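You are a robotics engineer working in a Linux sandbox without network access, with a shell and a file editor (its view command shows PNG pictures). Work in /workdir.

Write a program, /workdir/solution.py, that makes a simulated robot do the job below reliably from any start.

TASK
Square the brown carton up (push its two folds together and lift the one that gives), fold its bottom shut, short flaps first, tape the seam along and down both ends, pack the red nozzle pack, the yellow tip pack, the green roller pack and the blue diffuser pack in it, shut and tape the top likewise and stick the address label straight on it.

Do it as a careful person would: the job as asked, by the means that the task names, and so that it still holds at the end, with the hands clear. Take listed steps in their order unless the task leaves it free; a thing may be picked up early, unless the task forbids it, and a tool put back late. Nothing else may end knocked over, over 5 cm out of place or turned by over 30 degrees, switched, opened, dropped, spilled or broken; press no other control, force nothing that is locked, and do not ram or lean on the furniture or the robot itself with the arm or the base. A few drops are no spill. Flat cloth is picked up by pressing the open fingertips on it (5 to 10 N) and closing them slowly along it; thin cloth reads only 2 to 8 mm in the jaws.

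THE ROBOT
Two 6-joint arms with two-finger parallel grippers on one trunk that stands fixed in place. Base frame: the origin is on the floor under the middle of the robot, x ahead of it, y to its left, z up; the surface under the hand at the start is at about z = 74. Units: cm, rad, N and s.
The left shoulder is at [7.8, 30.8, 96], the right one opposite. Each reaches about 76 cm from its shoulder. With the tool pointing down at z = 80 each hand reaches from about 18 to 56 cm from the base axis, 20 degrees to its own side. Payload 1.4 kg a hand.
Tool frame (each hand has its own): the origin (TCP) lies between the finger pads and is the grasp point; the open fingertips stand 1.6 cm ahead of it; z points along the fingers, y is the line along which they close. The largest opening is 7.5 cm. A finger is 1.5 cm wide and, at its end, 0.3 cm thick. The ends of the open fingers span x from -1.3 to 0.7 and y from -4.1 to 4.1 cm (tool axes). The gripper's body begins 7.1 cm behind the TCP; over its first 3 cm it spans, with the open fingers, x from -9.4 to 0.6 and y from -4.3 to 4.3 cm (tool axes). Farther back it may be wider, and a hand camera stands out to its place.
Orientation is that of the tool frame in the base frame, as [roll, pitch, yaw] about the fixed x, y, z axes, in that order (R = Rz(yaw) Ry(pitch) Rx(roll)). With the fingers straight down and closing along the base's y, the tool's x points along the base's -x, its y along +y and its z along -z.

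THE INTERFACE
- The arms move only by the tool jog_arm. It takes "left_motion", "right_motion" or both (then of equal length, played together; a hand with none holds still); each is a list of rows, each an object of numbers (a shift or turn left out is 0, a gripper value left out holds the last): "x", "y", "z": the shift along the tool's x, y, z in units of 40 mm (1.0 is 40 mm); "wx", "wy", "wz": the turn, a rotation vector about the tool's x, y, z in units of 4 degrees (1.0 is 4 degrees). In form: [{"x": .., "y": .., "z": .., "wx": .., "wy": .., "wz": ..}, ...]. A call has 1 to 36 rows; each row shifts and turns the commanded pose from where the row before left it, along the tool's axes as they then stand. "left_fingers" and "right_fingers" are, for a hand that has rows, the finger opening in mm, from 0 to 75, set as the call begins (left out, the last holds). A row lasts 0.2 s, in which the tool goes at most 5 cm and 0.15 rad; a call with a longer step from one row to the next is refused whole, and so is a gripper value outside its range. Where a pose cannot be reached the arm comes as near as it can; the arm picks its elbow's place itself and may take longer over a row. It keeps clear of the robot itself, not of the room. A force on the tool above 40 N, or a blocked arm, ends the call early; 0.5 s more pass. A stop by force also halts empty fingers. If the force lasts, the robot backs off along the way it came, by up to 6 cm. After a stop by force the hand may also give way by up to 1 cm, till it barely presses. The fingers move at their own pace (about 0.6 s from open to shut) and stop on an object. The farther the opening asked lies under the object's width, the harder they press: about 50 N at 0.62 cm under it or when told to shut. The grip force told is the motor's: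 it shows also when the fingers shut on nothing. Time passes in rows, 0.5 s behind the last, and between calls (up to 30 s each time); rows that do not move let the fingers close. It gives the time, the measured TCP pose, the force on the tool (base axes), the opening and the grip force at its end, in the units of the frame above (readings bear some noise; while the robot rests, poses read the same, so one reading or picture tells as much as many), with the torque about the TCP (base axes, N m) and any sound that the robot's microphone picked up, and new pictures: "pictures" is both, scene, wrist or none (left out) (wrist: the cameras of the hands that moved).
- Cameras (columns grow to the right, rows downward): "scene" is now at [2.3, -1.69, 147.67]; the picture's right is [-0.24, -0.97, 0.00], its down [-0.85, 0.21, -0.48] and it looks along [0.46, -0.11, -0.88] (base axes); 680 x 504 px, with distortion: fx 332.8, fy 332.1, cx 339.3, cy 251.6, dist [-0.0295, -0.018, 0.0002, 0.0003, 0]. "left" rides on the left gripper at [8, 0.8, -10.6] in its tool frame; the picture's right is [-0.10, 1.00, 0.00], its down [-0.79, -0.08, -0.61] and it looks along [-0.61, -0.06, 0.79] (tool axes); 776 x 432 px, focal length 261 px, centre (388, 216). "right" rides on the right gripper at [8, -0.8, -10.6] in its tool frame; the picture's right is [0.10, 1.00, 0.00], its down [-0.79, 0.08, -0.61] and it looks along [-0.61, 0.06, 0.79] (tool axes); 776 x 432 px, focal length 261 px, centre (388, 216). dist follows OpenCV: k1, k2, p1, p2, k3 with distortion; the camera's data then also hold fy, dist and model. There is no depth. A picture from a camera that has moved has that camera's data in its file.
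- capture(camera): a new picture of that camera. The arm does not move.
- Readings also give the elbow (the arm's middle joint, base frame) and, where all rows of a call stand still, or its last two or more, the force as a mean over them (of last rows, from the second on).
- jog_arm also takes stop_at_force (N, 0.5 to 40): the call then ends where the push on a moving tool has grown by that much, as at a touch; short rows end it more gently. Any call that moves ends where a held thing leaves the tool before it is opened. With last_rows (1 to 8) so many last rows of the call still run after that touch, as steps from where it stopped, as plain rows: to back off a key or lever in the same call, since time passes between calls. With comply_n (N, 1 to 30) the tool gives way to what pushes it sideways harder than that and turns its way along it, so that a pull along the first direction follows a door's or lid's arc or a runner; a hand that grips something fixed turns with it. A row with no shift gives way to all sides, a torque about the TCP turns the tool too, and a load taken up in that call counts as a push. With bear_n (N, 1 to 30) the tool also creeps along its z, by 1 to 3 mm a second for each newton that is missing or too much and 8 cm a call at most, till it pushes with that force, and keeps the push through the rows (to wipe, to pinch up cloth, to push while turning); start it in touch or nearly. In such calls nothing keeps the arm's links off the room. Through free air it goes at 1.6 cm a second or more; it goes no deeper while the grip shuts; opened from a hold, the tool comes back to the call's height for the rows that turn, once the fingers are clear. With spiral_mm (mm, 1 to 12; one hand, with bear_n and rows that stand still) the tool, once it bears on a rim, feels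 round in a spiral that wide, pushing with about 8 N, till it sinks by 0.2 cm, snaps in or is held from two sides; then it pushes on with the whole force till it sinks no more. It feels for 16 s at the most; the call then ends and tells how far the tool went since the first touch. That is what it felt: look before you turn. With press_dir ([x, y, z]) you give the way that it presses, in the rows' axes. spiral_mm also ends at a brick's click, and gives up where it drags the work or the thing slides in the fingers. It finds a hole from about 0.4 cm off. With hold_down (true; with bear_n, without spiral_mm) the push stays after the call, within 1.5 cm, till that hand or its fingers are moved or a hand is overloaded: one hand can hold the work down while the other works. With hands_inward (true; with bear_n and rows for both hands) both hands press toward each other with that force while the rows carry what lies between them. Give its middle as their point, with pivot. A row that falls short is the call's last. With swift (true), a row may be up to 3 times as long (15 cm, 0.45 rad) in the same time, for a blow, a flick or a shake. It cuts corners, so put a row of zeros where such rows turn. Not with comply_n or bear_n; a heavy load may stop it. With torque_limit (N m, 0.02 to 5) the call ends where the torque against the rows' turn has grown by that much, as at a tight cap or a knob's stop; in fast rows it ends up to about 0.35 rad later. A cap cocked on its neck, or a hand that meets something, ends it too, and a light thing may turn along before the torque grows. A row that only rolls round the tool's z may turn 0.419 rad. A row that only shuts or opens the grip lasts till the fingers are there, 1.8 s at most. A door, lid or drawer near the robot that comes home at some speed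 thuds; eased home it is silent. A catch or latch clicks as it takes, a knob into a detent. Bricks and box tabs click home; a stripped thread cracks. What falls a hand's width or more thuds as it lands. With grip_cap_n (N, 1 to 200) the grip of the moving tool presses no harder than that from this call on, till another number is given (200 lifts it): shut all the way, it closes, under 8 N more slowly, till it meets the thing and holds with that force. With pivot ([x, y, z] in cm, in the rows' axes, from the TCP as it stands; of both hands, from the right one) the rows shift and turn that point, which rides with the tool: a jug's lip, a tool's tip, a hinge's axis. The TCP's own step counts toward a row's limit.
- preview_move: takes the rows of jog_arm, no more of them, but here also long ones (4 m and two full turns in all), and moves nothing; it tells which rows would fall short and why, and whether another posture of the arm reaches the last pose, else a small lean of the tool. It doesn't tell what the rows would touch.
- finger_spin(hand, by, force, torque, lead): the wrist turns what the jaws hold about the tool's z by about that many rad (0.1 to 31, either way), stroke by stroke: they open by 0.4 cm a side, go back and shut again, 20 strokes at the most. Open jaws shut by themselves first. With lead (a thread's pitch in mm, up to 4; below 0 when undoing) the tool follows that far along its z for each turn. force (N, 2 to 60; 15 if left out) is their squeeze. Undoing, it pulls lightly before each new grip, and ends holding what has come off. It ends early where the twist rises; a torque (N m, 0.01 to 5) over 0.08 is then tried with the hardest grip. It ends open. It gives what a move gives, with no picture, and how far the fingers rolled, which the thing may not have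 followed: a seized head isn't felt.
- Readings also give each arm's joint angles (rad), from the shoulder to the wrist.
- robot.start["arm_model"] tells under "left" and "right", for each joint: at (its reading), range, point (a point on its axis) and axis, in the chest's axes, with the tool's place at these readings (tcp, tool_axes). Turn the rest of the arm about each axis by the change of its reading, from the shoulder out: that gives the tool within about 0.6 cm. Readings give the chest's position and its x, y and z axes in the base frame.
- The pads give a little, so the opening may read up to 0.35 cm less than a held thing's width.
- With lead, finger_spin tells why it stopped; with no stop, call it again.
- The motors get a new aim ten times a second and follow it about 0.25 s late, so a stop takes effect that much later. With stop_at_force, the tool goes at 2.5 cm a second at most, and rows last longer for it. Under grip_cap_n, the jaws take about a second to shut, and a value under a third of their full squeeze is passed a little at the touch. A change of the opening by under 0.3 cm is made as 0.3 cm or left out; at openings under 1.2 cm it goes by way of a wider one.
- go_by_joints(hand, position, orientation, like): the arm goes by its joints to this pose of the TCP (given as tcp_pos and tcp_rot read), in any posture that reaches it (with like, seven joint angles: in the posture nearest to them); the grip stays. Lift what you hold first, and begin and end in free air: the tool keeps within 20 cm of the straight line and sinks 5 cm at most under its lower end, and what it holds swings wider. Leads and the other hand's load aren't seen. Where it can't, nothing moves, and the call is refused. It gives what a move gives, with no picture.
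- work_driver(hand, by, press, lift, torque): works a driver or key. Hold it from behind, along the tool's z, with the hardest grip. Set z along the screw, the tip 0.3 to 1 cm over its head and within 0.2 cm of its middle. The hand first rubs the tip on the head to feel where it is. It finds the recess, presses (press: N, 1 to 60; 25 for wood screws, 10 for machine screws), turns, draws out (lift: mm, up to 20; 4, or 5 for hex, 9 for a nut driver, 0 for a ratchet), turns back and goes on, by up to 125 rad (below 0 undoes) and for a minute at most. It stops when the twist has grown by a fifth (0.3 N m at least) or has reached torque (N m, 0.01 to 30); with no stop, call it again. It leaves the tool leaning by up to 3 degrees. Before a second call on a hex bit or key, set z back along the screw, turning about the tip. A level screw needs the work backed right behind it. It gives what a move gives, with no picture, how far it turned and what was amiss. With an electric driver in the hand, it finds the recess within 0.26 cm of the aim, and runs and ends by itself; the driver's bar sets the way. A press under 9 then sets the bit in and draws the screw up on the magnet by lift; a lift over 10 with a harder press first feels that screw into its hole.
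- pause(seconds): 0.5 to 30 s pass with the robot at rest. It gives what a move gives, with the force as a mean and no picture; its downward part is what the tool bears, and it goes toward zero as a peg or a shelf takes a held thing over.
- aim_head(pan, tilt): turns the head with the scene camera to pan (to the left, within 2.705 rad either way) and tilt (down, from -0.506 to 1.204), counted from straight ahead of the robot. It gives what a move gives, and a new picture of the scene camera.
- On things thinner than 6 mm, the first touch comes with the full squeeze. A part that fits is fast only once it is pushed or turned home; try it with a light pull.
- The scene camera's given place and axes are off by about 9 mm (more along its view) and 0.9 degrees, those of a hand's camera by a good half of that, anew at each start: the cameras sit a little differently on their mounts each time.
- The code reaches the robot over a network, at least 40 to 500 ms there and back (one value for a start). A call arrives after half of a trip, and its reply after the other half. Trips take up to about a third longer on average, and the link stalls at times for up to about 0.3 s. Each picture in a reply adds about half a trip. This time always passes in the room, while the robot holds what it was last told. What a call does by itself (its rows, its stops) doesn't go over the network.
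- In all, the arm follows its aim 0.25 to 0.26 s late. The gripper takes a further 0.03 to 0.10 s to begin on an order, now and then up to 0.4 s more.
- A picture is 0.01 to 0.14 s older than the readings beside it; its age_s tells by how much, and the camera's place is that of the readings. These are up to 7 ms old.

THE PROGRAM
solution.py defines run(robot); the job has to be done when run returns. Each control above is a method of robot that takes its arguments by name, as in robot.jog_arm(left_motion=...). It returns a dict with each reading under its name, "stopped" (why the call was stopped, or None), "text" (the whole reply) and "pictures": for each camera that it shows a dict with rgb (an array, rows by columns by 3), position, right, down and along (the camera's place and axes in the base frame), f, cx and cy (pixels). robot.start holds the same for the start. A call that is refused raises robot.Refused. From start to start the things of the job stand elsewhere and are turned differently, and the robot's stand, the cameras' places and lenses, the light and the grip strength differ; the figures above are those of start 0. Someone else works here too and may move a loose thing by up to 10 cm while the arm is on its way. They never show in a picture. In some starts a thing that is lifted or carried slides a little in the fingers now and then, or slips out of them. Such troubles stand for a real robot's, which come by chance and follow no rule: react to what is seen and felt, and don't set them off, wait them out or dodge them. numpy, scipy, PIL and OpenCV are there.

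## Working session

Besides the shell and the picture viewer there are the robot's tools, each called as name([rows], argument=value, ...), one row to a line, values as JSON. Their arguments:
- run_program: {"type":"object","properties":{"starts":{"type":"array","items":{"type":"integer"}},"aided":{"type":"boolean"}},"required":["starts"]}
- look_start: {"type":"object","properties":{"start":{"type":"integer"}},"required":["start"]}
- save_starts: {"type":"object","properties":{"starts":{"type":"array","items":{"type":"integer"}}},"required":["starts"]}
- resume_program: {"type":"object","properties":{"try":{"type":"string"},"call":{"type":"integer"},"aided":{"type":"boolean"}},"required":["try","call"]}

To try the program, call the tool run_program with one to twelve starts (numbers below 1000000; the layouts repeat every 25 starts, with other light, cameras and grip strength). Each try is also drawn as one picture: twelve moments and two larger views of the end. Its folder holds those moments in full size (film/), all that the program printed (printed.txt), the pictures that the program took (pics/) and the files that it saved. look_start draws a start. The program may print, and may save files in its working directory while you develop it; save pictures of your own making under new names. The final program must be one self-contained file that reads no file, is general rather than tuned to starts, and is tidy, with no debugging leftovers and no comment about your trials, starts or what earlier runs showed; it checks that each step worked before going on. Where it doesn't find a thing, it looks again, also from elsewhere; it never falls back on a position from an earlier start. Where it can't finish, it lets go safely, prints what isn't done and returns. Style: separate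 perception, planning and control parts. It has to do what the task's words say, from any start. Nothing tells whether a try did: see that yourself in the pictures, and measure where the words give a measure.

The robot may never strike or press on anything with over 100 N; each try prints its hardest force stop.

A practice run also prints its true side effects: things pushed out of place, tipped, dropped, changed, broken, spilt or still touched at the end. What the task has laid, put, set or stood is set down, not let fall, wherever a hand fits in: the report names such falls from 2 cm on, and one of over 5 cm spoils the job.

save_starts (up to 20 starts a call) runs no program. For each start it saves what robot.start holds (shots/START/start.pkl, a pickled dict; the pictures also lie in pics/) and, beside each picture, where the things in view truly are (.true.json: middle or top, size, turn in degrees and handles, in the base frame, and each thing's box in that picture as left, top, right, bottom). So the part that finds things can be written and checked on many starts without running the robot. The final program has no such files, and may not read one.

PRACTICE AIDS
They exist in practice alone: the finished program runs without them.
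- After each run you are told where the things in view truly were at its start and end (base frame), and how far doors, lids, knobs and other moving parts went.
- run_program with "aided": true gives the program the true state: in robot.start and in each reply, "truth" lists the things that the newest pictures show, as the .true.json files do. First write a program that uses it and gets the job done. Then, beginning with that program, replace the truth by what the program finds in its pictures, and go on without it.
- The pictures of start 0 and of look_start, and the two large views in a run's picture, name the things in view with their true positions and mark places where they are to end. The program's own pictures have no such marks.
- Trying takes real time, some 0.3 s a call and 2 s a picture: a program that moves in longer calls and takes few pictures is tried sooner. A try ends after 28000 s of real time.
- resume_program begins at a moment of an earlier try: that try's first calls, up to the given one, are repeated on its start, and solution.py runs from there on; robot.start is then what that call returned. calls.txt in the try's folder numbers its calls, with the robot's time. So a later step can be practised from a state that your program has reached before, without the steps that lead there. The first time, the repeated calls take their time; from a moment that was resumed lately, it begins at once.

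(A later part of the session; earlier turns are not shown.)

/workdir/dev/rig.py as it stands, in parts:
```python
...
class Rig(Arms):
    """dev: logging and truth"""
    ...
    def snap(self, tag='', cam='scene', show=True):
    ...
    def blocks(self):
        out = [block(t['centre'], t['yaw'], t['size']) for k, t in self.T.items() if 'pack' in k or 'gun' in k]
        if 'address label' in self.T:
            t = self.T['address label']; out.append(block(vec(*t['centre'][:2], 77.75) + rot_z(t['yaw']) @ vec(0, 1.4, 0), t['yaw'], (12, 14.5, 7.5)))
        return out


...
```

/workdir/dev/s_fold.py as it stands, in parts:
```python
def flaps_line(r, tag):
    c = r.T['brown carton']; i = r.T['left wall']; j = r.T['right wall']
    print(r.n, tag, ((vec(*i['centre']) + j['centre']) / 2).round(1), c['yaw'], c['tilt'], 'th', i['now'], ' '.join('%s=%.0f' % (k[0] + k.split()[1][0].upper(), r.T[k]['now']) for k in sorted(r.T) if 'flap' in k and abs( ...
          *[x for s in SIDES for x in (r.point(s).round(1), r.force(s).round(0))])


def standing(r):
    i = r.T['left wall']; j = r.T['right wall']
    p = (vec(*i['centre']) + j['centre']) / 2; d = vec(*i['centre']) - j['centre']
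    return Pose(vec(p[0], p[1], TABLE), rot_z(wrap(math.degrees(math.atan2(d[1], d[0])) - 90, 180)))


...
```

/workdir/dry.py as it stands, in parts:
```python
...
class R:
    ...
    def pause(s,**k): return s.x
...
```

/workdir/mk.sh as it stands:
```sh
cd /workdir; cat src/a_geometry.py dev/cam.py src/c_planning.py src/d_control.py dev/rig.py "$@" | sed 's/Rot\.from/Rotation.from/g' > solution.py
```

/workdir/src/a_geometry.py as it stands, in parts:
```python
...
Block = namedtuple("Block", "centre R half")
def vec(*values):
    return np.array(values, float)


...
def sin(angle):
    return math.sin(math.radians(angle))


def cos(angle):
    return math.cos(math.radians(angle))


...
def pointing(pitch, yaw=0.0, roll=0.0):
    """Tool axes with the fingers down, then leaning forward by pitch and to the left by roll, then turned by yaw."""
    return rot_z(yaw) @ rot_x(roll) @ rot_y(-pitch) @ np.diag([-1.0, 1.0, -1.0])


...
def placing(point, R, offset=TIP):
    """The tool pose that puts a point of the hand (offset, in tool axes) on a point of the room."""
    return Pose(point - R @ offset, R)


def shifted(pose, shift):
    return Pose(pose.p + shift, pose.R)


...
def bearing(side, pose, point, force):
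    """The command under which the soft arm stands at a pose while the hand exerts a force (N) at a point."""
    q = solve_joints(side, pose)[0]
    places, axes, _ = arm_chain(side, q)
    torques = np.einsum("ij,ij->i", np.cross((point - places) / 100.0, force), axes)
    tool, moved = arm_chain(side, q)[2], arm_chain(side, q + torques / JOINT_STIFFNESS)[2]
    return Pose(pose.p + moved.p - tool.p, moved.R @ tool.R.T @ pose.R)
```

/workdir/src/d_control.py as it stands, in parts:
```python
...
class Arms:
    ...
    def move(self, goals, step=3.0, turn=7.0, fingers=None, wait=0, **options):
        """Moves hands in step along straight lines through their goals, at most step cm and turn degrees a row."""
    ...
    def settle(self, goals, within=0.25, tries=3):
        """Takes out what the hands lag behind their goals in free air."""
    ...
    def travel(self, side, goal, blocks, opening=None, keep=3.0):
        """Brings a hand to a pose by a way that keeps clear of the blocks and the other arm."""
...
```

```bash
cd /workdir; ls; cat dev/s_fold.py; cat dev/e16.py
```

```text
dev
dry.py
mk.sh
pics
runs
sc.py
shots
solution.py
src
stack.py
start0
tools_mont.py
v


def flaps_line(r, tag):
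    c = r.T['brown carton']; i = r.T['left wall']; j = r.T['right wall']
    print(r.n, tag, ((vec(*i['centre']) + j['centre']) / 2).round(1), c['yaw'], c['tilt'], 'th', i['now'], ' '.join('%s=%.0f' % (k[0] + k.split()[1][0].upper(), r.T[k]['now']) for k in sorted(r.T) if 'flap' in k and abs(r.T[k]['now']) > 2.5),
          *[x for s in SIDES for x in (r.point(s).round(1), r.force(s).round(0))])


def standing(r):
    i = r.T['left wall']; j = r.T['right wall']
    p = (vec(*i['centre']) + j['centre']) / 2; d = vec(*i['centre']) - j['centre']
    return Pose(vec(p[0], p[1], TABLE), rot_z(wrap(math.degrees(math.atan2(d[1], d[0])) - 90, 180)))


def best_lean(side, box, points, pitch=40, yaw=90):
    options = [(min(reach_margin(side, *[placing(p, box.R @ pointing(a, INWARD[side] * b)) for p in points]), 0.1) - 0.001 * (abs(a - pitch) + abs(b - yaw)), a, b)
               for a in range(pitch - 10, pitch + 26, 5) for b in range(yaw - 60, yaw + 1, 10)]
    m, a, b = max(options); print(side, 'lean', round(m, 3), a, b)
    return box.R @ pointing(a, INWARD[side] * b)


def fold_short(r, top, holds=(3,), over=145):
    box = standing(r); W = lambda x, y, z: box.p + box.R @ vec(x, y, z)
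    def tip(s, a, rad=6.0): return W(0, -INWARD[s] * (11.15 - rad * sin(a) + 0.9 * cos(a)), top + rad * cos(a) + 0.4 * sin(a))
    def axes(s, a): return box.R @ pointing(np.interp(a, (60, 130), (40, 24)), INWARD[s] * 90)
    at = lambda a: {s: placing(tip(s, a), axes(s, a)) for s in SIDES}
    def pushing(a):
        F = 3.5 * min(a / 50, 1)
        return {s: bearing(s, at(a)[s], tip(s, a), box.R @ vec(0, INWARD[s] * cos(a), -sin(a)) * F) for s in SIDES}
    for s in SIDES:
        r.travel(s, at(-30)[s], r.blocks() + [Block(W(0, 0, (top + 7.8) / 2), box.R, vec(7.85, 11.35, (top + 7.8) / 2))], 0.0)
    r.settle(at(-30))
    for h in holds:
        r.move(seq([pushing(a) for a in (0, 20, 40, 60, 80, 100, 120, over)]), step=1.2); r.snap(show=False); flaps_line(r, 'in')
        r.settle(at(over)); flaps_line(r, 'settled'); print(tip('left', over), tip('right', over))
        r.pause(h)
        r.move(seq([at(a) for a in (120, 100, 80, 60, 30)]), step=1.2); r.snap(show=False); flaps_line(r, 'rest %s' % h)
    r.move(at(-30))


def fold_long(r, top, hold=15):
    box = standing(r); W = lambda x, y, z: box.p + box.R @ vec(x, y, z)
    def tip(s, a):
        rad = np.interp(a, (45, 90), (5.2, 4.8))
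        return W(INWARD[s] * (7.7 - rad * sin(a) + 0.7 * cos(a)), -INWARD[s] * np.interp(a, (15, 45, 90), (-1.0, 0.0, 1.5)), top + rad * cos(a) + 0.3 * sin(a))
    R = {s: best_lean(s, Pose(box.p, box.R @ rot_z(10)), [tip(s, a) for a in (-25, 0, 45, 90)], 50) for s in SIDES}
    at = lambda a: {s: placing(tip(s, a), R[s]) for s in SIDES}
    def pushing(a, F, d):
        return {s: bearing(s, at(a)[s], tip(s, a), box.R @ vec(-INWARD[s] * cos(d), 0, -sin(d)) * F) for s in SIDES}
    def angle():
        l, rr = (box.R.T @ (r.point(s) - box.p) for s in SIDES)
        return math.degrees(math.atan2(7.7 - (rr[0] - l[0]) / 2, (l[2] + rr[2]) / 2 - top)) + 5
    print('hands', min(ball_clearance(*[arm_balls(s, at(a)[s], hand_balls(s, 0)) for s in SIDES]) for a in (0, 45, 90)))
    for s in SIDES:
        r.travel(s, at(-25)[s], r.blocks() + [Block(W(0, 0, (top + 7.5) / 2), box.R, vec(7.85, 11.35, (top + 7.5) / 2))], 0.0)
    r.settle(at(-25))
    a, F = -5, 3
    for k in range(14):
        r.move(pushing(min(a + 15, 92), F, min(a + 15, 90)), step=0.8)
        new = angle(); flaps_line(r, '%.0f F%.1f' % (new, F))
        if new > 88: break
        F = min(F + 1.5, 11) if new - a < 9 else max(4.5, F - 1)
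        a = new
    r.snap(show=False)
    r.pause(hold)
    r.move(seq([at(a) for a in (80, 60, 40, 20)]), step=1.2); r.snap(show=False); flaps_line(r, 'rest')
def run(robot):
    r = Rig(robot)
    r.pause(0.5); r.snap()
    fold_long(r,17.6)
```

```bash
cd /workdir; cat src/a_geometry.py
```

```text
import math
from collections import namedtuple

import cv2
import numpy as np
from scipy import optimize
from scipy.spatial.transform import Rotation

# =====================================================================================================================
# Geometry: frames, the arms' kinematics and the sizes of the things. Lengths are in cm, angles in degrees unless said.
# =====================================================================================================================

AHEAD, LEFT, UP = np.eye(3)
TABLE = 74.0
SIDES = ("left", "right")
INWARD = {"left": -1.0, "right": 1.0}

Pose = namedtuple("Pose", "p R")
Block = namedtuple("Block", "centre R half")


def vec(*values):
    return np.array(values, float)


def norm(v):
    return float(np.linalg.norm(v))


def unit(v):
    return np.asarray(v, float) / norm(v)


def sin(angle):
    return math.sin(math.radians(angle))


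def cos(angle):
    return math.cos(math.radians(angle))


def wrap(angle, period=360.0):
    return (angle + period / 2) % period - period / 2


def rot_x(angle):
    c, s = cos(angle), sin(angle)
    return np.array([[1, 0, 0], [0, c, -s], [0, s, c]])


def rot_y(angle):
    c, s = cos(angle), sin(angle)
    return np.array([[c, 0, s], [0, 1, 0], [-s, 0, c]])


def rot_z(angle):
    c, s = cos(angle), sin(angle)
    return np.array([[c, -s, 0], [s, c, 0], [0, 0, 1]])


def turn_of(R):
    """The rotation vector (rad) of a rotation matrix."""
    return cv2.Rodrigues(np.asarray(R, float))[0].ravel()


def turned_by(w):
    """The rotation matrix of a rotation vector (rad)."""
    return cv2.Rodrigues(np.asarray(w, float))[0]


def angle_between(Ra, Rb):
    return math.degrees(math.acos(np.clip((np.trace(Ra.T @ Rb) - 1) / 2, -1, 1)))


def pointing(pitch, yaw=0.0, roll=0.0):
    """Tool axes with the fingers down, then leaning forward by pitch and to the left by roll, then turned by yaw."""
    return rot_z(yaw) @ rot_x(roll) @ rot_y(-pitch) @ np.diag([-1.0, 1.0, -1.0])


def tool_axes(z, x):
    """Tool axes with the fingers along z and the camera's side towards x."""
    z = unit(z)
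    x = unit(x - z * np.dot(x, z))
    return np.column_stack([x, np.cross(z, x), z])


TIP = vec(0.0, 0.0, 1.6)


def placing(point, R, offset=TIP):
    """The tool pose that puts a point of the hand (offset, in tool axes) on a point of the room."""
    return Pose(point - R @ offset, R)


def shifted(pose, shift):
    return Pose(pose.p + shift, pose.R)


def between(a, b, t):
    return Pose(a.p + (b.p - a.p) * t, a.R @ turned_by(turn_of(a.R.T @ b.R) * t))


# An arm's links, its joints' limits (rad) and their stiffness (N m / rad).
SHOULDER = {side: vec(6.01, -30.0 * INWARD[side], 96.02) for side in SIDES}
SHOULDER_OUT, UPPER_ARM, FOREARM, FOREARM_BEND, WRIST_LINK, HAND_LINK, HAND_CRANK = 2.0, 26.4, 25.225, 0.24, 7.39, 16.64, 4.4
JOINT_LOW = vec(-2.583, -1.536, 0.035, -1.536, 0.035, -2.059)
JOINT_HIGH = vec(3.019, 2.059, 3.054, 1.536, 3.107, 2.059)
JOINT_STIFFNESS = vec(80, 80, 80, 10, 10, 10)
CAMERA_HEAD = vec(8.3, 0.8, -11.2)
STAND_FRONT, STAND_TOP = 16.0, 85.5


def solve_joints(side, pose):
    """The joint angles for a tool pose, and by how much (rad) the tightest joint stays within its limits."""
    m = INWARD[side]
    wrist = pose.p - HAND_LINK * pose.R[:, 2] - HAND_CRANK * pose.R[:, 0] - SHOULDER[side]
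    pan = math.atan2(wrist[1], wrist[0])
    local = rot_z(-math.degrees(pan)) @ pose.R
    bend = math.asin(min(1.0, max(-1.0, -local[1, 2])))
    pitch = (math.atan2(local[0, 2], local[2, 2]) + 1.0) % (2 * math.pi) - 1.0
    roll = math.atan2(local[1, 0], local[1, 1])
    out = math.hypot(wrist[0], wrist[1]) - SHOULDER_OUT - WRIST_LINK * math.sin(pitch)
    high = wrist[2] - WRIST_LINK * math.cos(pitch)
    span = math.hypot(out, high)
    elbow = math.acos(min(1.0, max(-1.0, (span ** 2 - UPPER_ARM ** 2 - FOREARM ** 2) / (2 * UPPER_ARM * FOREARM))))
    lift = math.atan2(out, high) - math.atan2(FOREARM * math.sin(elbow), UPPER_ARM + FOREARM * math.cos(elbow))
    q = vec(m * pan, lift, elbow + FOREARM_BEND, pitch - lift - elbow - FOREARM_BEND, math.pi / 2 + m * bend, m * roll)
    return q, min((q - JOINT_LOW).min(), (JOINT_HIGH - q).min(), (UPPER_ARM + FOREARM - span) / 12.0)


def arm_chain(side, q):
    """For joint angles: the places and axes of the six joints, and the tool pose."""
    m = INWARD[side]
    plane = rot_z(math.degrees(m * q[0]))
    pitch = q[1] + q[2] + q[3]
    places = [SHOULDER[side], SHOULDER[side] + SHOULDER_OUT * plane[:, 0]]
    for length, angle in ((UPPER_ARM, q[1]), (FOREARM, q[1] + q[2] - FOREARM_BEND), (WRIST_LINK, pitch)):
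        places.append(places[-1] + length * (math.sin(angle) * plane[:, 0] + math.cos(angle) * UP))
    wrist = plane @ rot_y(math.degrees(pitch))
    R = wrist @ rot_x(math.degrees(m * (q[4] - math.pi / 2))) @ rot_z(math.degrees(m * q[5]))
    axes = [m * UP, plane[:, 1], plane[:, 1], plane[:, 1], m * wrist[:, 0], m * R[:, 2]]
    tool = Pose(places[4] + HAND_LINK * R[:, 2] + HAND_CRANK * R[:, 0], R)
    return np.array(places + [places[4]]), np.array(axes), tool


def reach_margin(side, *poses):
    """How well the arm reaches all these poses, with its camera clear of the stand and the table; below zero it cannot."""
    least = np.inf
    for pose in poses:
        x, _, z = pose.p + pose.R @ (CAMERA_HEAD * vec(1, -INWARD[side], 1))
        room = min(math.hypot(max(x - STAND_FRONT, 0), max(z - STAND_TOP, 0)) - 3.0, z - TABLE - 3.5)
        least = min(least, solve_joints(side, pose)[1], room / 12.0)
    return least


def within_reach(side, pose):
    """The pose itself, or the one that the arm comes to with its joints held just within their limits."""
    q, margin = solve_joints(side, pose)
    if margin > 0.01:
        return pose
    q[2] = max(q[2], FOREARM_BEND + 0.12)
    return arm_chain(side, np.clip(q, JOINT_LOW + 0.012, JOINT_HIGH - 0.012))[2]


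def bearing(side, pose, point, force):
    """The command under which the soft arm stands at a pose while the hand exerts a force (N) at a point."""
    q = solve_joints(side, pose)[0]
    places, axes, _ = arm_chain(side, q)
    torques = np.einsum("ij,ij->i", np.cross((point - places) / 100.0, force), axes)
    tool, moved = arm_chain(side, q)[2], arm_chain(side, q + torques / JOINT_STIFFNESS)[2]
    return Pose(pose.p + moved.p - tool.p, moved.R @ tool.R.T @ pose.R)
```

```bash
cd /workdir; cat src/c_planning.py src/d_control.py dev/rig.py
```

```text
# =====================================================================================================================
# Planning: what the hands would hit, and ways and holds that keep clear of it.
# =====================================================================================================================

def hand_balls(side, opening):
    """Balls (x, y, z, radius in tool axes) that cover the fingers, the gripper's body and the hand camera."""
    balls = []
    for back in np.linspace(0.0, 8.7, 7):
        for x in np.linspace(0.6, -0.7 - back, 2 + int(back / 2)):
            for y in (opening / 2, opening / 2 + min(0.3 + 0.25 * back, 2.2)):
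                balls += [(x, y, 1.6 - back, 0.0), (x, -y, 1.6 - back, 0.0)]
    balls += [(x, y, -8.6, 1.5) for x in (-8.0, -5.6, -3.2, -0.8) for y in (-3.0, 0.0, 3.0)]
    balls += [(-HAND_CRANK, 0.0, z, 3.3) for z in (-11.5, -14.0, -16.6)]
    y = -0.8 * INWARD[side]
    return np.array(balls + [(2.0, y, -11.5, 1.0), (4.5, y, -11.5, 1.0), (8.3, y, -11.2, 2.0)])


def arm_balls(side, pose, hand):
    """Balls (x, y, z, radius in the room) that cover a hand at a pose and its arm up to the elbow."""
    places, axes, _ = arm_chain(side, solve_joints(side, pose)[0])
    elbow, wrist, bend = places[2:5]
    links = [np.r_[wrist + (elbow - wrist) * t, 4.0] for t in (0.0, 0.25, 0.5, 0.75, 1.0)]
    links += [np.r_[point - 5.5 * INWARD[side] * axes[4], 3.5] for point in (bend, (bend + wrist) / 2)]
    return np.vstack([np.column_stack([pose.p + hand[:, :3] @ pose.R.T, hand[:, 3]]), links])


def block(centre, yaw, size):
    return Block(np.asarray(centre, float), rot_z(yaw), np.asarray(size, float) / 2)


def clearance(balls, blocks):
    """The least distance between balls and blocks; below zero they overlap."""
    least = np.inf
    for centre, R, half in blocks:
        beyond = np.abs((balls[:, :3] - centre) @ R) - half
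        distance = np.linalg.norm(np.maximum(beyond, 0), axis=1) + np.minimum(beyond.max(axis=1), 0)
        least = min(least, (distance - balls[:, 3]).min())
    return least


def ball_clearance(a, b):
    a, b = a[a[:, 3] > 0], b[::2]
    return (np.linalg.norm(a[:, None, :3] - b[None, :, :3], axis=2) - a[:, None, 3] - b[None, :, 3]).min()


TABLE_BLOCK = block((70.0, 0.0, TABLE - 10.0), 0.0, (110.0, 200.0, 20.0))
ROBOT_BLOCKS = [block((0.0, 0.0, STAND_TOP - 20.0), 0.0, (2 * STAND_FRONT + 1.0, 95.0, 41.0)),
                block((-2.5, 0.0, 120.0), 0.0, (12.0, 12.0, 70.0))]


def joint_line(a, b):
    count = int(np.abs((b - a) * (12, 12, 8, 8, 8, 8)).max()) + 1
    return [a + (b - a) * (k + 1) / count for k in range(count)]


def plan_travel(side, start, goal, hand, blocks, other_arm, keep=3.0):
    """Tool poses from start to goal that keep clear of the blocks and the other arm, or None."""
    blocks = blocks + [TABLE_BLOCK] + ROBOT_BLOCKS

    def room(pose):
        balls = arm_balls(side, pose, hand)
        return min(clearance(balls, blocks), ball_clearance(balls, other_arm) - 1.0)

    ends = [(pose, room(pose)) for pose in (start, goal)]

    def free(a, b):
        for q in joint_line(a, b):
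            pose = arm_chain(side, q)[2]
            need = min([keep] + [at - 0.2 + 0.2 * norm(pose.p - end.p) for end, at in ends])
            if room(pose) < need:
                return False
        return True

    random = np.random.default_rng(0)
    first, last = (np.clip(solve_joints(side, pose)[0], JOINT_LOW, JOINT_HIGH) for pose in (start, goal))
    trees = [[first]], [[last]]
    way = [first, last] if free(first, last) else None
    for attempt in range(600):
        if way:
            break
        grown, facing = trees[attempt % 2], trees[1 - attempt % 2]
        branch = grown[random.integers(len(grown))]
        pose = arm_chain(side, branch[-1])[2]
        step = (5 * UP - 4 * pose.R[:, 2]) * random.uniform(0, 2) + random.normal(0, 4, 3)
        q, margin = solve_joints(side, Pose(pose.p + step, turned_by(random.normal(0, 0.2, 3)) @ pose.R))
        if margin < 0.05 or not free(branch[-1], q):
            continue
        grown.append(branch + [q])
        nearest = min(facing, key=lambda b: norm(b[-1] - q))
        if free(q, nearest[-1]):
            way = (grown[-1] + nearest[::-1])[::1 - 2 * (attempt % 2)]
    if not way:
        return None
    joints, at = [], 0
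    while at < len(way) - 1:
        far = next(k for k in range(len(way) - 1, at, -1) if k == at + 1 or free(way[at], way[k]))
        joints += joint_line(way[at], way[far])
        at = far
    return [arm_chain(side, q)[2] for q in joints[:-1]] + [goal]


# =====================================================================================================================
# Control: moving the soft arms.
# =====================================================================================================================

class Trouble(Exception):
    """A step did not work."""


class Arms:
    """Keeps the commanded pose of both hands and turns tool poses into the robot's rows."""

    def __init__(self, robot):
        self.robot = robot
        self.reply = robot.start
        self.aim = {side: self.pose(side) for side in SIDES}
        self.load = {side: np.zeros((0, 4)) for side in SIDES}

    def pose(self, side):
        turn = Rotation.from_euler("xyz", self.reply[side + "_tcp_rot"]).as_matrix()
        return Pose(np.array(self.reply[side + "_tcp_pos"], float), turn)

    def point(self, side, offset=TIP):
        p, R = self.pose(side)
        return p + R @ offset

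    def opening(self, side):
        return float(self.reply[side + "_finger_gap"])

    def force(self, side):
        return np.array(self.reply[side + "_contact_force"], float)

    def hand(self, side, opening=None):
        return np.vstack([hand_balls(side, self.opening(side) if opening is None else opening), self.load[side]])

    def balls(self, side):
        return arm_balls(side, self.pose(side), self.hand(side))

    def send(self, paths, fingers, options):
        """One call of the robot. Returns whether it ran to its end."""
        call = dict(options)
        for side, path in paths.items():
            rows = []
            for a, b in zip([self.aim[side]] + path, path):
                step = np.r_[a.R.T @ (b.p - a.p), np.degrees(turn_of(a.R.T @ b.R))] / 4.0
                rows.append(dict(zip(("x", "y", "z", "wx", "wy", "wz"), map(float, step))))
            call[side + "_motion"] = rows
            self.aim[side] = path[-1]
        call.update({side + "_fingers": float(np.clip(10 * value, 0, 75)) for side, value in fingers.items()})
        self.reply = self.robot.jog_arm(**call)
        whole = not self.reply["stopped"] and "out of reach" not in self.reply["text"]
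        if not whole:
            self.aim.update({side: self.pose(side) for side in paths})
        return whole

    def move(self, goals, step=3.0, turn=7.0, fingers=None, wait=0, **options):
        """Moves hands in step along straight lines through their goals, at most step cm and turn degrees a row."""
        goals = {side: goal if isinstance(goal, list) else [goal] for side, goal in goals.items()}
        at = {side: self.aim[side] for side in goals}
        paths = {side: [] for side in goals}
        for k in range(max(map(len, goals.values()))):
            to = {side: within_reach(side, goal[min(k, len(goal) - 1)]) for side, goal in goals.items()}
            count = 1 + int(max(max(norm(to[s].p - at[s].p) / step, angle_between(at[s].R, to[s].R) / turn) for s in to))
            for side in to:
                paths[side] += [between(at[side], to[side], (i + 1) / count) for i in range(count)]
            at = to
        paths = {side: path + path[-1:] * wait for side, path in paths.items()}
        for first in range(0, len(paths[side]), 36):
            if not self.send({side: path[first:first + 36] for side, path in paths.items()}, fingers or {}, options):
                return False
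        return True

    def grip(self, side, opening, **options):
        return self.move({side: self.aim[side]}, fingers={side: opening}, wait=3, **options)

    def settle(self, goals, within=0.25, tries=3):
        """Takes out what the hands lag behind their goals in free air."""
        for _ in range(tries):
            again = {}
            for side, goal in goals.items():
                now, aim = self.pose(side), self.aim[side]
                if norm(goal.p - now.p) > within:
                    again[side] = Pose(aim.p + np.clip(goal.p - now.p, -1, 1), between(now, goal, 0.7).R @ now.R.T @ aim.R)
            if not again:
                break
            self.move(again, step=1.0, turn=3.0)

    def travel(self, side, goal, blocks, opening=None, keep=3.0):
        """Brings a hand to a pose by a way that keeps clear of the blocks and the other arm."""
        hand = self.hand(side, max(self.opening(side), opening or 0.0))
        way = plan_travel(side, self.aim[side], goal, hand, blocks, self.balls(SIDES[side == "left"]), keep)
        if way is None:
            raise Trouble(f"no free way for the {side} hand")
        if not self.move({side: way}, step=4.8, turn=8.2, fingers=None if opening is None else {side: opening}):
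            raise Trouble(f"the {side} hand was stopped on its way")

    def pause(self, seconds):
        self.reply = self.robot.pause(seconds=seconds)


np.set_printoptions(precision=2, suppress=True, linewidth=170)
import pickle


class Rig(Arms):
    """dev: logging and truth"""
    def __init__(self, robot):
        super().__init__(robot)
        self.T = {}; self.n = 0; self.log = []; self.tlog = []; self.quiet = True
        self.note(robot.start)

    def send(self, paths, fingers, options):
        ok = super().send(paths, fingers, options)
        self.n += 1
        self.log.append((self.n, {s: tuple(a) for s, a in self.aim.items()}, {k: v for k, v in self.reply.items() if k != 'pictures'}))
        pickle.dump(self.log, open('log.pkl', 'wb'))
        self.note(self.reply)
        if not ok: print('#%d NOT WHOLE' % self.n, self.reply['stopped'], [l for l in self.reply['text'].split('\n') if 'reach' in l])
        if not self.quiet:
            for s in paths: self.report(s)
        return ok

    def move(self, goals, **k):
        for s, g in goals.items():
            m = [solve_joints(s, p) for p in (g if isinstance(g, list) else [g])]
            i = int(np.argmin([x[1] for x in m]))
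            if m[i][1] < 0: print('!! unreachable #%d' % (self.n + 1), s, i, len(m), round(m[i][1], 2), m[i][0])
        return super().move(goals, **k)

    def report(self, s):
        p, R = self.pose(s)
        print('#%d' % self.n, s[0], p.round(1), 'e', (p - self.aim[s].p).round(1), np.degrees(turn_of(R @ self.aim[s].R.T)).round(0), 'F', self.force(s), 'g', self.opening(s), self.reply.get('sound') or '')

    def pause(self, seconds):
        super().pause(seconds); self.n += 1

    def note(self, x):
        if x.get('truth'):
            self.T.update({t['name'].replace('brown carton ', ''): t for t in x['truth']})
            self.tlog.append((self.n, x['truth']))
            pickle.dump(self.tlog, open('truth.pkl', 'wb'))
            self.fresh = [t['name'].replace('brown carton ', '') for t in x['truth']]

    def snap(self, tag='', cam='scene', show=True):
        x = self.robot.capture(camera=cam)
        self.n += 1
        self.note(x)
        if show and x.get('truth'):
            c = self.T.get('brown carton')
            names = {'left wall': 'th'}
            print('  #%d' % self.n, tag, c and (c['centre'], c['yaw'], c['tilt']), ' '.join('%s=%.0f' % (names.get(k) or k[0] + k.split()[1][0].upper(), self.T[k]['now']) for k in sorted(self.fresh) if 'now' in self.T[k] and (k == 'left wall' or ('flap' in k and abs(self.T[k]['now']) > 1))))
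        return x

    def by(self, side, *d):
        return shifted(self.aim[side], vec(*d))

    def blocks(self):
        out = [block(t['centre'], t['yaw'], t['size']) for k, t in self.T.items() if 'pack' in k or 'gun' in k]
        if 'address label' in self.T:
            t = self.T['address label']; out.append(block(vec(*t['centre'][:2], 77.75) + rot_z(t['yaw']) @ vec(0, 1.4, 0), t['yaw'], (12, 14.5, 7.5)))
        return out


def seq(items):
    return {s: [i[s] for i in items] for s in items[0]}
```

resume_program(try="042_start5", call=112, aided=true)

```text
start 5: the program ran to its end; ended at 281 s after 20 calls; force stops 0; side effects: none; picture: runs/045_start5/film.png
truly, at the start (base frame, cm): brown carton middle [43.0, -13.4, 74.2], turned -96.0 degrees; red nozzle pack middle [39.0, 21.1, 75.5], turned -96.0 degrees; brown carton inside top [38.5, -13.0, 81.8], turned -96.0 degrees; yellow tip pack middle [34.0, 10.4, 75.4], turned -117.0 degrees; green roller pack middle [51.1, 8.7, 75.6], turned 92.0 degrees; blue diffuser pack middle [47.7, 25.8, 75.5], turned -115.0 degrees; address label middle [67.2, 13.6, 81.5], turned -99.0 degrees; brown carton left bottom flap middle [34.9, -9.1, 74.8], turned to 0.0 degrees (shut 90.0, open 0.0); brown carton front bottom flap middle [34.1, -12.5, 74.2], turned to 0.0 degrees (shut 90.0, open 0.0); brown carton left wall middle [43.3, -9.9, 74.8], turned to 2.0 degrees (shut 90.0, open 0.0); brown carton back bottom flap middle [32.7, -27.5, 75.1], turned to 0.0 degrees (shut 90.0, open 0.0); brown carton back wall middle [41.5, -28.3, 75.1], turned to 178.0 degrees (shut 90.0, open 0.0); brown carton left top flap middle [51.8, -10.7, 74.8], turned to 0.0 degrees (shut 90.0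, open 0.0); brown carton front top flap middle [51.8, -14.3, 74.2], turned to 0.0 degrees (shut 90.0, open 0.0); brown carton back top flap middle [50.4, -29.2, 75.1], turned to 0.0 degrees (shut 90.0, open 0.0); red tape gun middle [56.8, -42.5, 76.9], turned 15.0 degrees
truly, at the end (base frame, cm): brown carton middle [39.7, -0.5, 86.6], turned -92.0 degrees; red nozzle pack middle [46.7, 44.9, 75.5], turned 2.0 degrees; brown carton inside top [47.3, -0.8, 91.1], turned -92.0 degrees; green roller pack middle [36.5, 44.6, 75.6], turned -177.0 degrees; address label middle [67.2, 13.6, 81.5], turned -99.0 degrees; brown carton back bottom flap middle [52.7, -1.5, 94.8], turned to 36.9 degrees (shut 90.0, open 0.0); brown carton front bottom flap middle [40.0, -0.5, 95.5], turned to 5.6 degrees (shut 90.0, open 0.0); brown carton right bottom flap middle [47.2, -8.4, 91.3], turned to 89.8 degrees (shut 90.0, open 0.0); brown carton left bottom flap middle [47.4, 6.3, 91.4], turned to 88.6 degrees (shut 90.0, open 0.0); brown carton back wall middle [55.0, -1.6, 86.6], turned to 92.2 degrees (shut 90.0, open 0.0); brown carton right wall middle [47.0, -12.2, 86.6], turned to 87.8 degrees (shut 90.0, open 0.0); brown carton left wall middle [47.7, 10.1, 86.6], turned to 87.8 degrees (shut 90.0, open 0.0); brown carton front top flap middle [39.6, -0.5, 77.8], turned to -0.9 degrees (shut 90.0, open 0.0); label feeder middle [69.8, 13.2, 77.7], turned -99.0 degrees
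truly, parts that move: brown carton left bottom flap turns from 90 (shut) to 0 (open) degrees: 0 at the start, 0 to 89.1 on the way, 88.6 at the end; brown carton front bottom flap turns from 90 (shut) to 0 (open) degrees: 0 at the start, 0 to 18.6 on the way, 5.6 at the end; brown carton left wall turns from 90 (shut) to 0 (open) degrees: 2 at the start, 2 to 90 on the way, 87.8 at the end; brown carton back bottom flap turns from 90 (shut) to 0 (open) degrees: 0 at the start, -0.2 to 63.1 on the way, 36.9 at the end; brown carton back wall turns from 90 (shut) to 0 (open) degrees: 178 at the start, 90 to 178 on the way, 92.2 at the end; brown carton left top flap turns from 90 (shut) to 0 (open) degrees: 0 at the start, 0 to 0 on the way, 0 at the end; brown carton front top flap turns from 90 (shut) to 0 (open) degrees: 0 at the start, -4.4 to 0.9 on the way, -0.9 at the end; brown carton back top flap turns from 90 (shut) to 0 (open) degrees: 0 at the start, 0 to 2.9 on the way, 2.7 at the end
  #2  ([34.6, -2.1, 86.6], -88.0, 90) lB=89 th=89 rB=90
left lean 0.1 50 90
right lean 0.085 55 80
hands 4.779107019950577
8 9 F3.0 [41.8 -2.  86.6] -92.0 90 th 89.8 bB=9 fB=7 lB=89 rB=90 [34.9 -2.9 96.6] [-4.  1. -1.] [49.5 -0.9 96.4] [ 4. -1.  1.]
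9 19 F4.5 [42.  -2.  86.6] -93.0 90 th 90.0 bB=18 fB=11 lB=89 rB=90 [35.5 -2.9 96.4] [-7.  2.  2.] [48.4 -1.1 96.1] [ 4. -1.  1.]
10 23 F4.5 [42.1 -2.2 86.6] -94.0 90 th 89.3 bB=22 fB=12 lB=89 rB=90 [35.7 -2.8 96.3] [-7.  1.  3.] [48.  -1.3 95.9] [7. 0. 4.]
11 27 F6.0 [42.1 -2.2 86.6] -93.0 90 th 88.1 bB=24 fB=14 lB=89 rB=90 [35.9 -2.7 96. ] [-8.  1.  3.] [47.9 -1.5 95.8] [10.  2.  3.]
12 29 F7.5 [42.2 -2.3 86.6] -93.0 90 th 87.4 bB=25 fB=17 lB=89 rB=90 [36.  -2.5 95.6] [-9.  0.  5.] [47.8 -1.7 95.7] [1. 1. 3.]
13 31 F9.0 [42.2 -2.3 86.6] -93.0 90 th 87.4 bB=26 fB=18 lB=89 rB=90 [36.1 -2.4 95.4] [-10.   1.   5.] [47.7 -1.6 95.6] [9. 2. 6.]
14 38 F10.5 [42.2 -2.3 86.6] -93.0 90 th 87.4 bB=38 fB=19 lB=89 rB=90 [36.1 -2.2 94.7] [-9. -1.  6.] [47.1 -1.6 95.2] [6. 2. 6.]
15 78 F11.0 [45.2 -1.5 86.6] -91.0 90 th 87.4 bB=63 bT=3 fB=12 fT=-3 lB=89 rB=90 [38.  -1.1 93.6] [-5. -1.  6.] [43.3 -2.9 92.6] [-0.  0.  2.]
16 103 F10.0 [47.2 -0.8 86.6] -92.0 90 th 87.6 bB=39 bT=3 fB=11 fT=-4 lB=89 rB=120 [39.8 -0.6 93.6] [-3.  1. 18.] [44.  -4.7 88. ] [-1.  1.  2.]
20 rest [47.4 -1.  86.6] -92.0 90 th 87.8 bB=37 bT=3 fB=6 lB=89 rB=90 [35.7 -3.  96.5] [ 2.  0. -0.] [48.8 -1.  96.8] [-4. -1. -1.]
```

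```bash
cd /workdir; cat >> dev/s_fold.py <<'EOF'


def plough(r, side, way, top, R, slope, F=5.0, d=65, hold=3, y=0.0, steps=(0, 15, 30, 45, 60, 75, 90)):
    """way: +1 folds the near flap away from the robot, -1 the far flap towards it."""
    box = standing(r); W = lambda x, y, z: box.p + box.R @ vec(x, y, z)
    R = box.R @ R
    off = vec(-0.7 if way > 0 else 0.6, 0, 1.6)
    def tip(a):
        lead = max(a, slope)
        inward, up = 7.5 * sin(a) - 2.5 * sin(lead), 7.5 * cos(a) - 2.5 * cos(lead)
        return W(way * (-7.7 + inward - 0.2 * cos(a)), y, top + up + 0.2 * sin(a))
    at = lambda a: placing(tip(a), R, off)
    def pushing(a):
        dd = max(d, a); f = F * np.interp(a, (0, 15), (0.3, 1))
        return bearing(side, at(a), tip(a), box.R @ vec(way * cos(dd), 0, -sin(dd)) * f)
    start = shifted(at(0), box.R @ vec(-way * 1.8, 0, 1.0))
    r.travel(side, start, r.blocks() + [Block(W(0, 0, (top + 7.5) / 2), box.R, vec(7.85, 11.35, (top + 7.5) / 2))], 0.0)
    r.settle({side: start})
    for a in steps:
        r.move({side: pushing(a)}, step=0.8); r.snap(show=False); flaps_line(r, '%s a%d' % (side[0], a))
    r.pause(hold)
    r.move({side: [at(75), at(60), at(45), shifted(at(30), vec(0, 0, 3))]}, step=1.5); r.snap(show=False); flaps_line(r, 'rest')
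EOF
cat > dev/e17.py <<'EOF'
def run(robot):
    r = Rig(robot)
    r.pause(0.5); r.snap()
    home = dict(r.aim)
    box = standing(r)
    solid = lambda: r.blocks() + [Block(standing(r).p + vec(0, 0, 12.5), box.R, vec(7.85, 11.35, 12.5))]
    plough(r, 'left', 1, 17.6, pointing(5, -15), 40)
    r.travel('left', home['left'], solid())
    plough(r, 'right', -1, 17.6, pointing(45, 25), 42)
    r.travel('right', home['right'], solid())
EOF
./mk.sh dev/s_fold.py dev/e17.py; ./dry.py 5 042_start5 112 2>&1 | tail -30 | cut -c1-200
```

```text
Traceback (most recent call last):
  File "/workdir/./dry.py", line 11, in <module>
    log=pickle.load(open(glob.glob('/workdir/runs/%03d_*/log.pkl'%int(sys.argv[2]))[0],'rb'))
                                                                  ~~~^^^^^^^^^^^^^
ValueError: invalid literal for int() with base 10: '042_start5'
```

```bash
cd /workdir; cat dry.py; ./dry.py 5 45 1 2>&1 | grep -E '!!|rror|Trouble' | cut -c1-200
```

```text
#!/usr/bin/env python3
# dry.py START [RUN CALL]: runs solution.py on a kinematic stand-in that only follows the rows
import sys,pickle,json,glob,os,numpy as np
from scipy.spatial.transform import Rotation as Rot
s=int(sys.argv[1]); st=pickle.load(open(f'/workdir/shots/{s}/start.pkl','rb'))
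tr={}
for c in ['scene','right','left']:
    for t in json.load(open(f'/workdir/shots/{s}/pics/000_{c}.true.json'))['things']: tr[t['name']]=t
st['truth']=list(tr.values())
if len(sys.argv)>2:
    log=pickle.load(open(glob.glob('/workdir/runs/%03d_*/log.pkl'%int(sys.argv[2]))[0],'rb'))
    k=int(sys.argv[3]) if len(sys.argv)>3 else 10**9
    for n,_,x in log:
        if n<=k:
            st.update(x)
    import re
    d=glob.glob('/workdir/runs/%03d_*/'%int(sys.argv[2]))[0]
    if os.path.exists(d+'truth.pkl'):
        for n,T in pickle.load(open(d+'truth.pkl','rb')):
            if n<=k+1: tr.update({t['name']:t for t in T})
    if os.environ.get('CARTON'):
        x,y,yaw=map(float,os.environ['CARTON'].split(',')); tr['brown carton'].update(centre=[x,y,74.2],yaw=yaw)
    st['truth']=list(tr.values())
class R:
    class Refused(Exception): pass
    start=st
    def __init__(s): s.x=dict(st,dry=1)
    def jog_arm(s,**k):
        s.x=dict(s.x); s.x['stopped']=None; s.x['text']=''
        for h in ('left','right'):
            p=np.array(s.x[h+'_tcp_pos'],float); Q=Rot.from_euler('xyz',s.x[h+'_tcp_rot'])
            for r in k.get(h+'_motion',[]):
                p=p+Q.apply([4*r.get(a,0) for a in 'xyz']); Q=Q*Rot.from_rotvec(np.radians([4*r.get('w'+a,0) for a in 'xyz']))
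            s.x[h+'_tcp_pos']=p.tolist(); s.x[h+'_tcp_rot']=Q.as_euler('xyz').tolist()
            if h+'_fingers' in k: s.x[h+'_finger_gap']=k[h+'_fingers']/10
        return s.x
    def capture(s,**k): return s.x
    def pause(s,**k): return s.x
os.makedirs('/tmp/dry',exist_ok=True); os.chdir('/tmp/dry')
g={}; exec(open('/workdir/solution.py').read(),g); g['run'](R())
!! unreachable #9 left 0 1 -0.03 [0.78 0.88 0.62 1.57 1.65 0.56]
!! unreachable #11 left 0 1 -0.04 [0.75 0.94 0.54 1.58 1.65 0.54]
!! unreachable #13 left 0 1 -0.02 [0.74 0.97 0.53 1.56 1.65 0.53]
!! unreachable #20 left 3 4 -0.31 [0.79 0.98 0.24 1.85 1.62 0.56]
```

```bash
cd /workdir; sed -i 's/pointing(5, -15), 40/pointing(12, -15), 33/' dev/e17.py; sed -i 's/at(45), shifted(at(30), vec(0, 0, 3))\]}/at(45), at(20), start]}/' dev/s_fold.py; ./mk.sh dev/s_fold.py dev/e17.py; ./dry.py 5 45 1 2>&1 | grep -E '!!|rror|Trouble' | cut -c1-200
```

```text
(no output)
```

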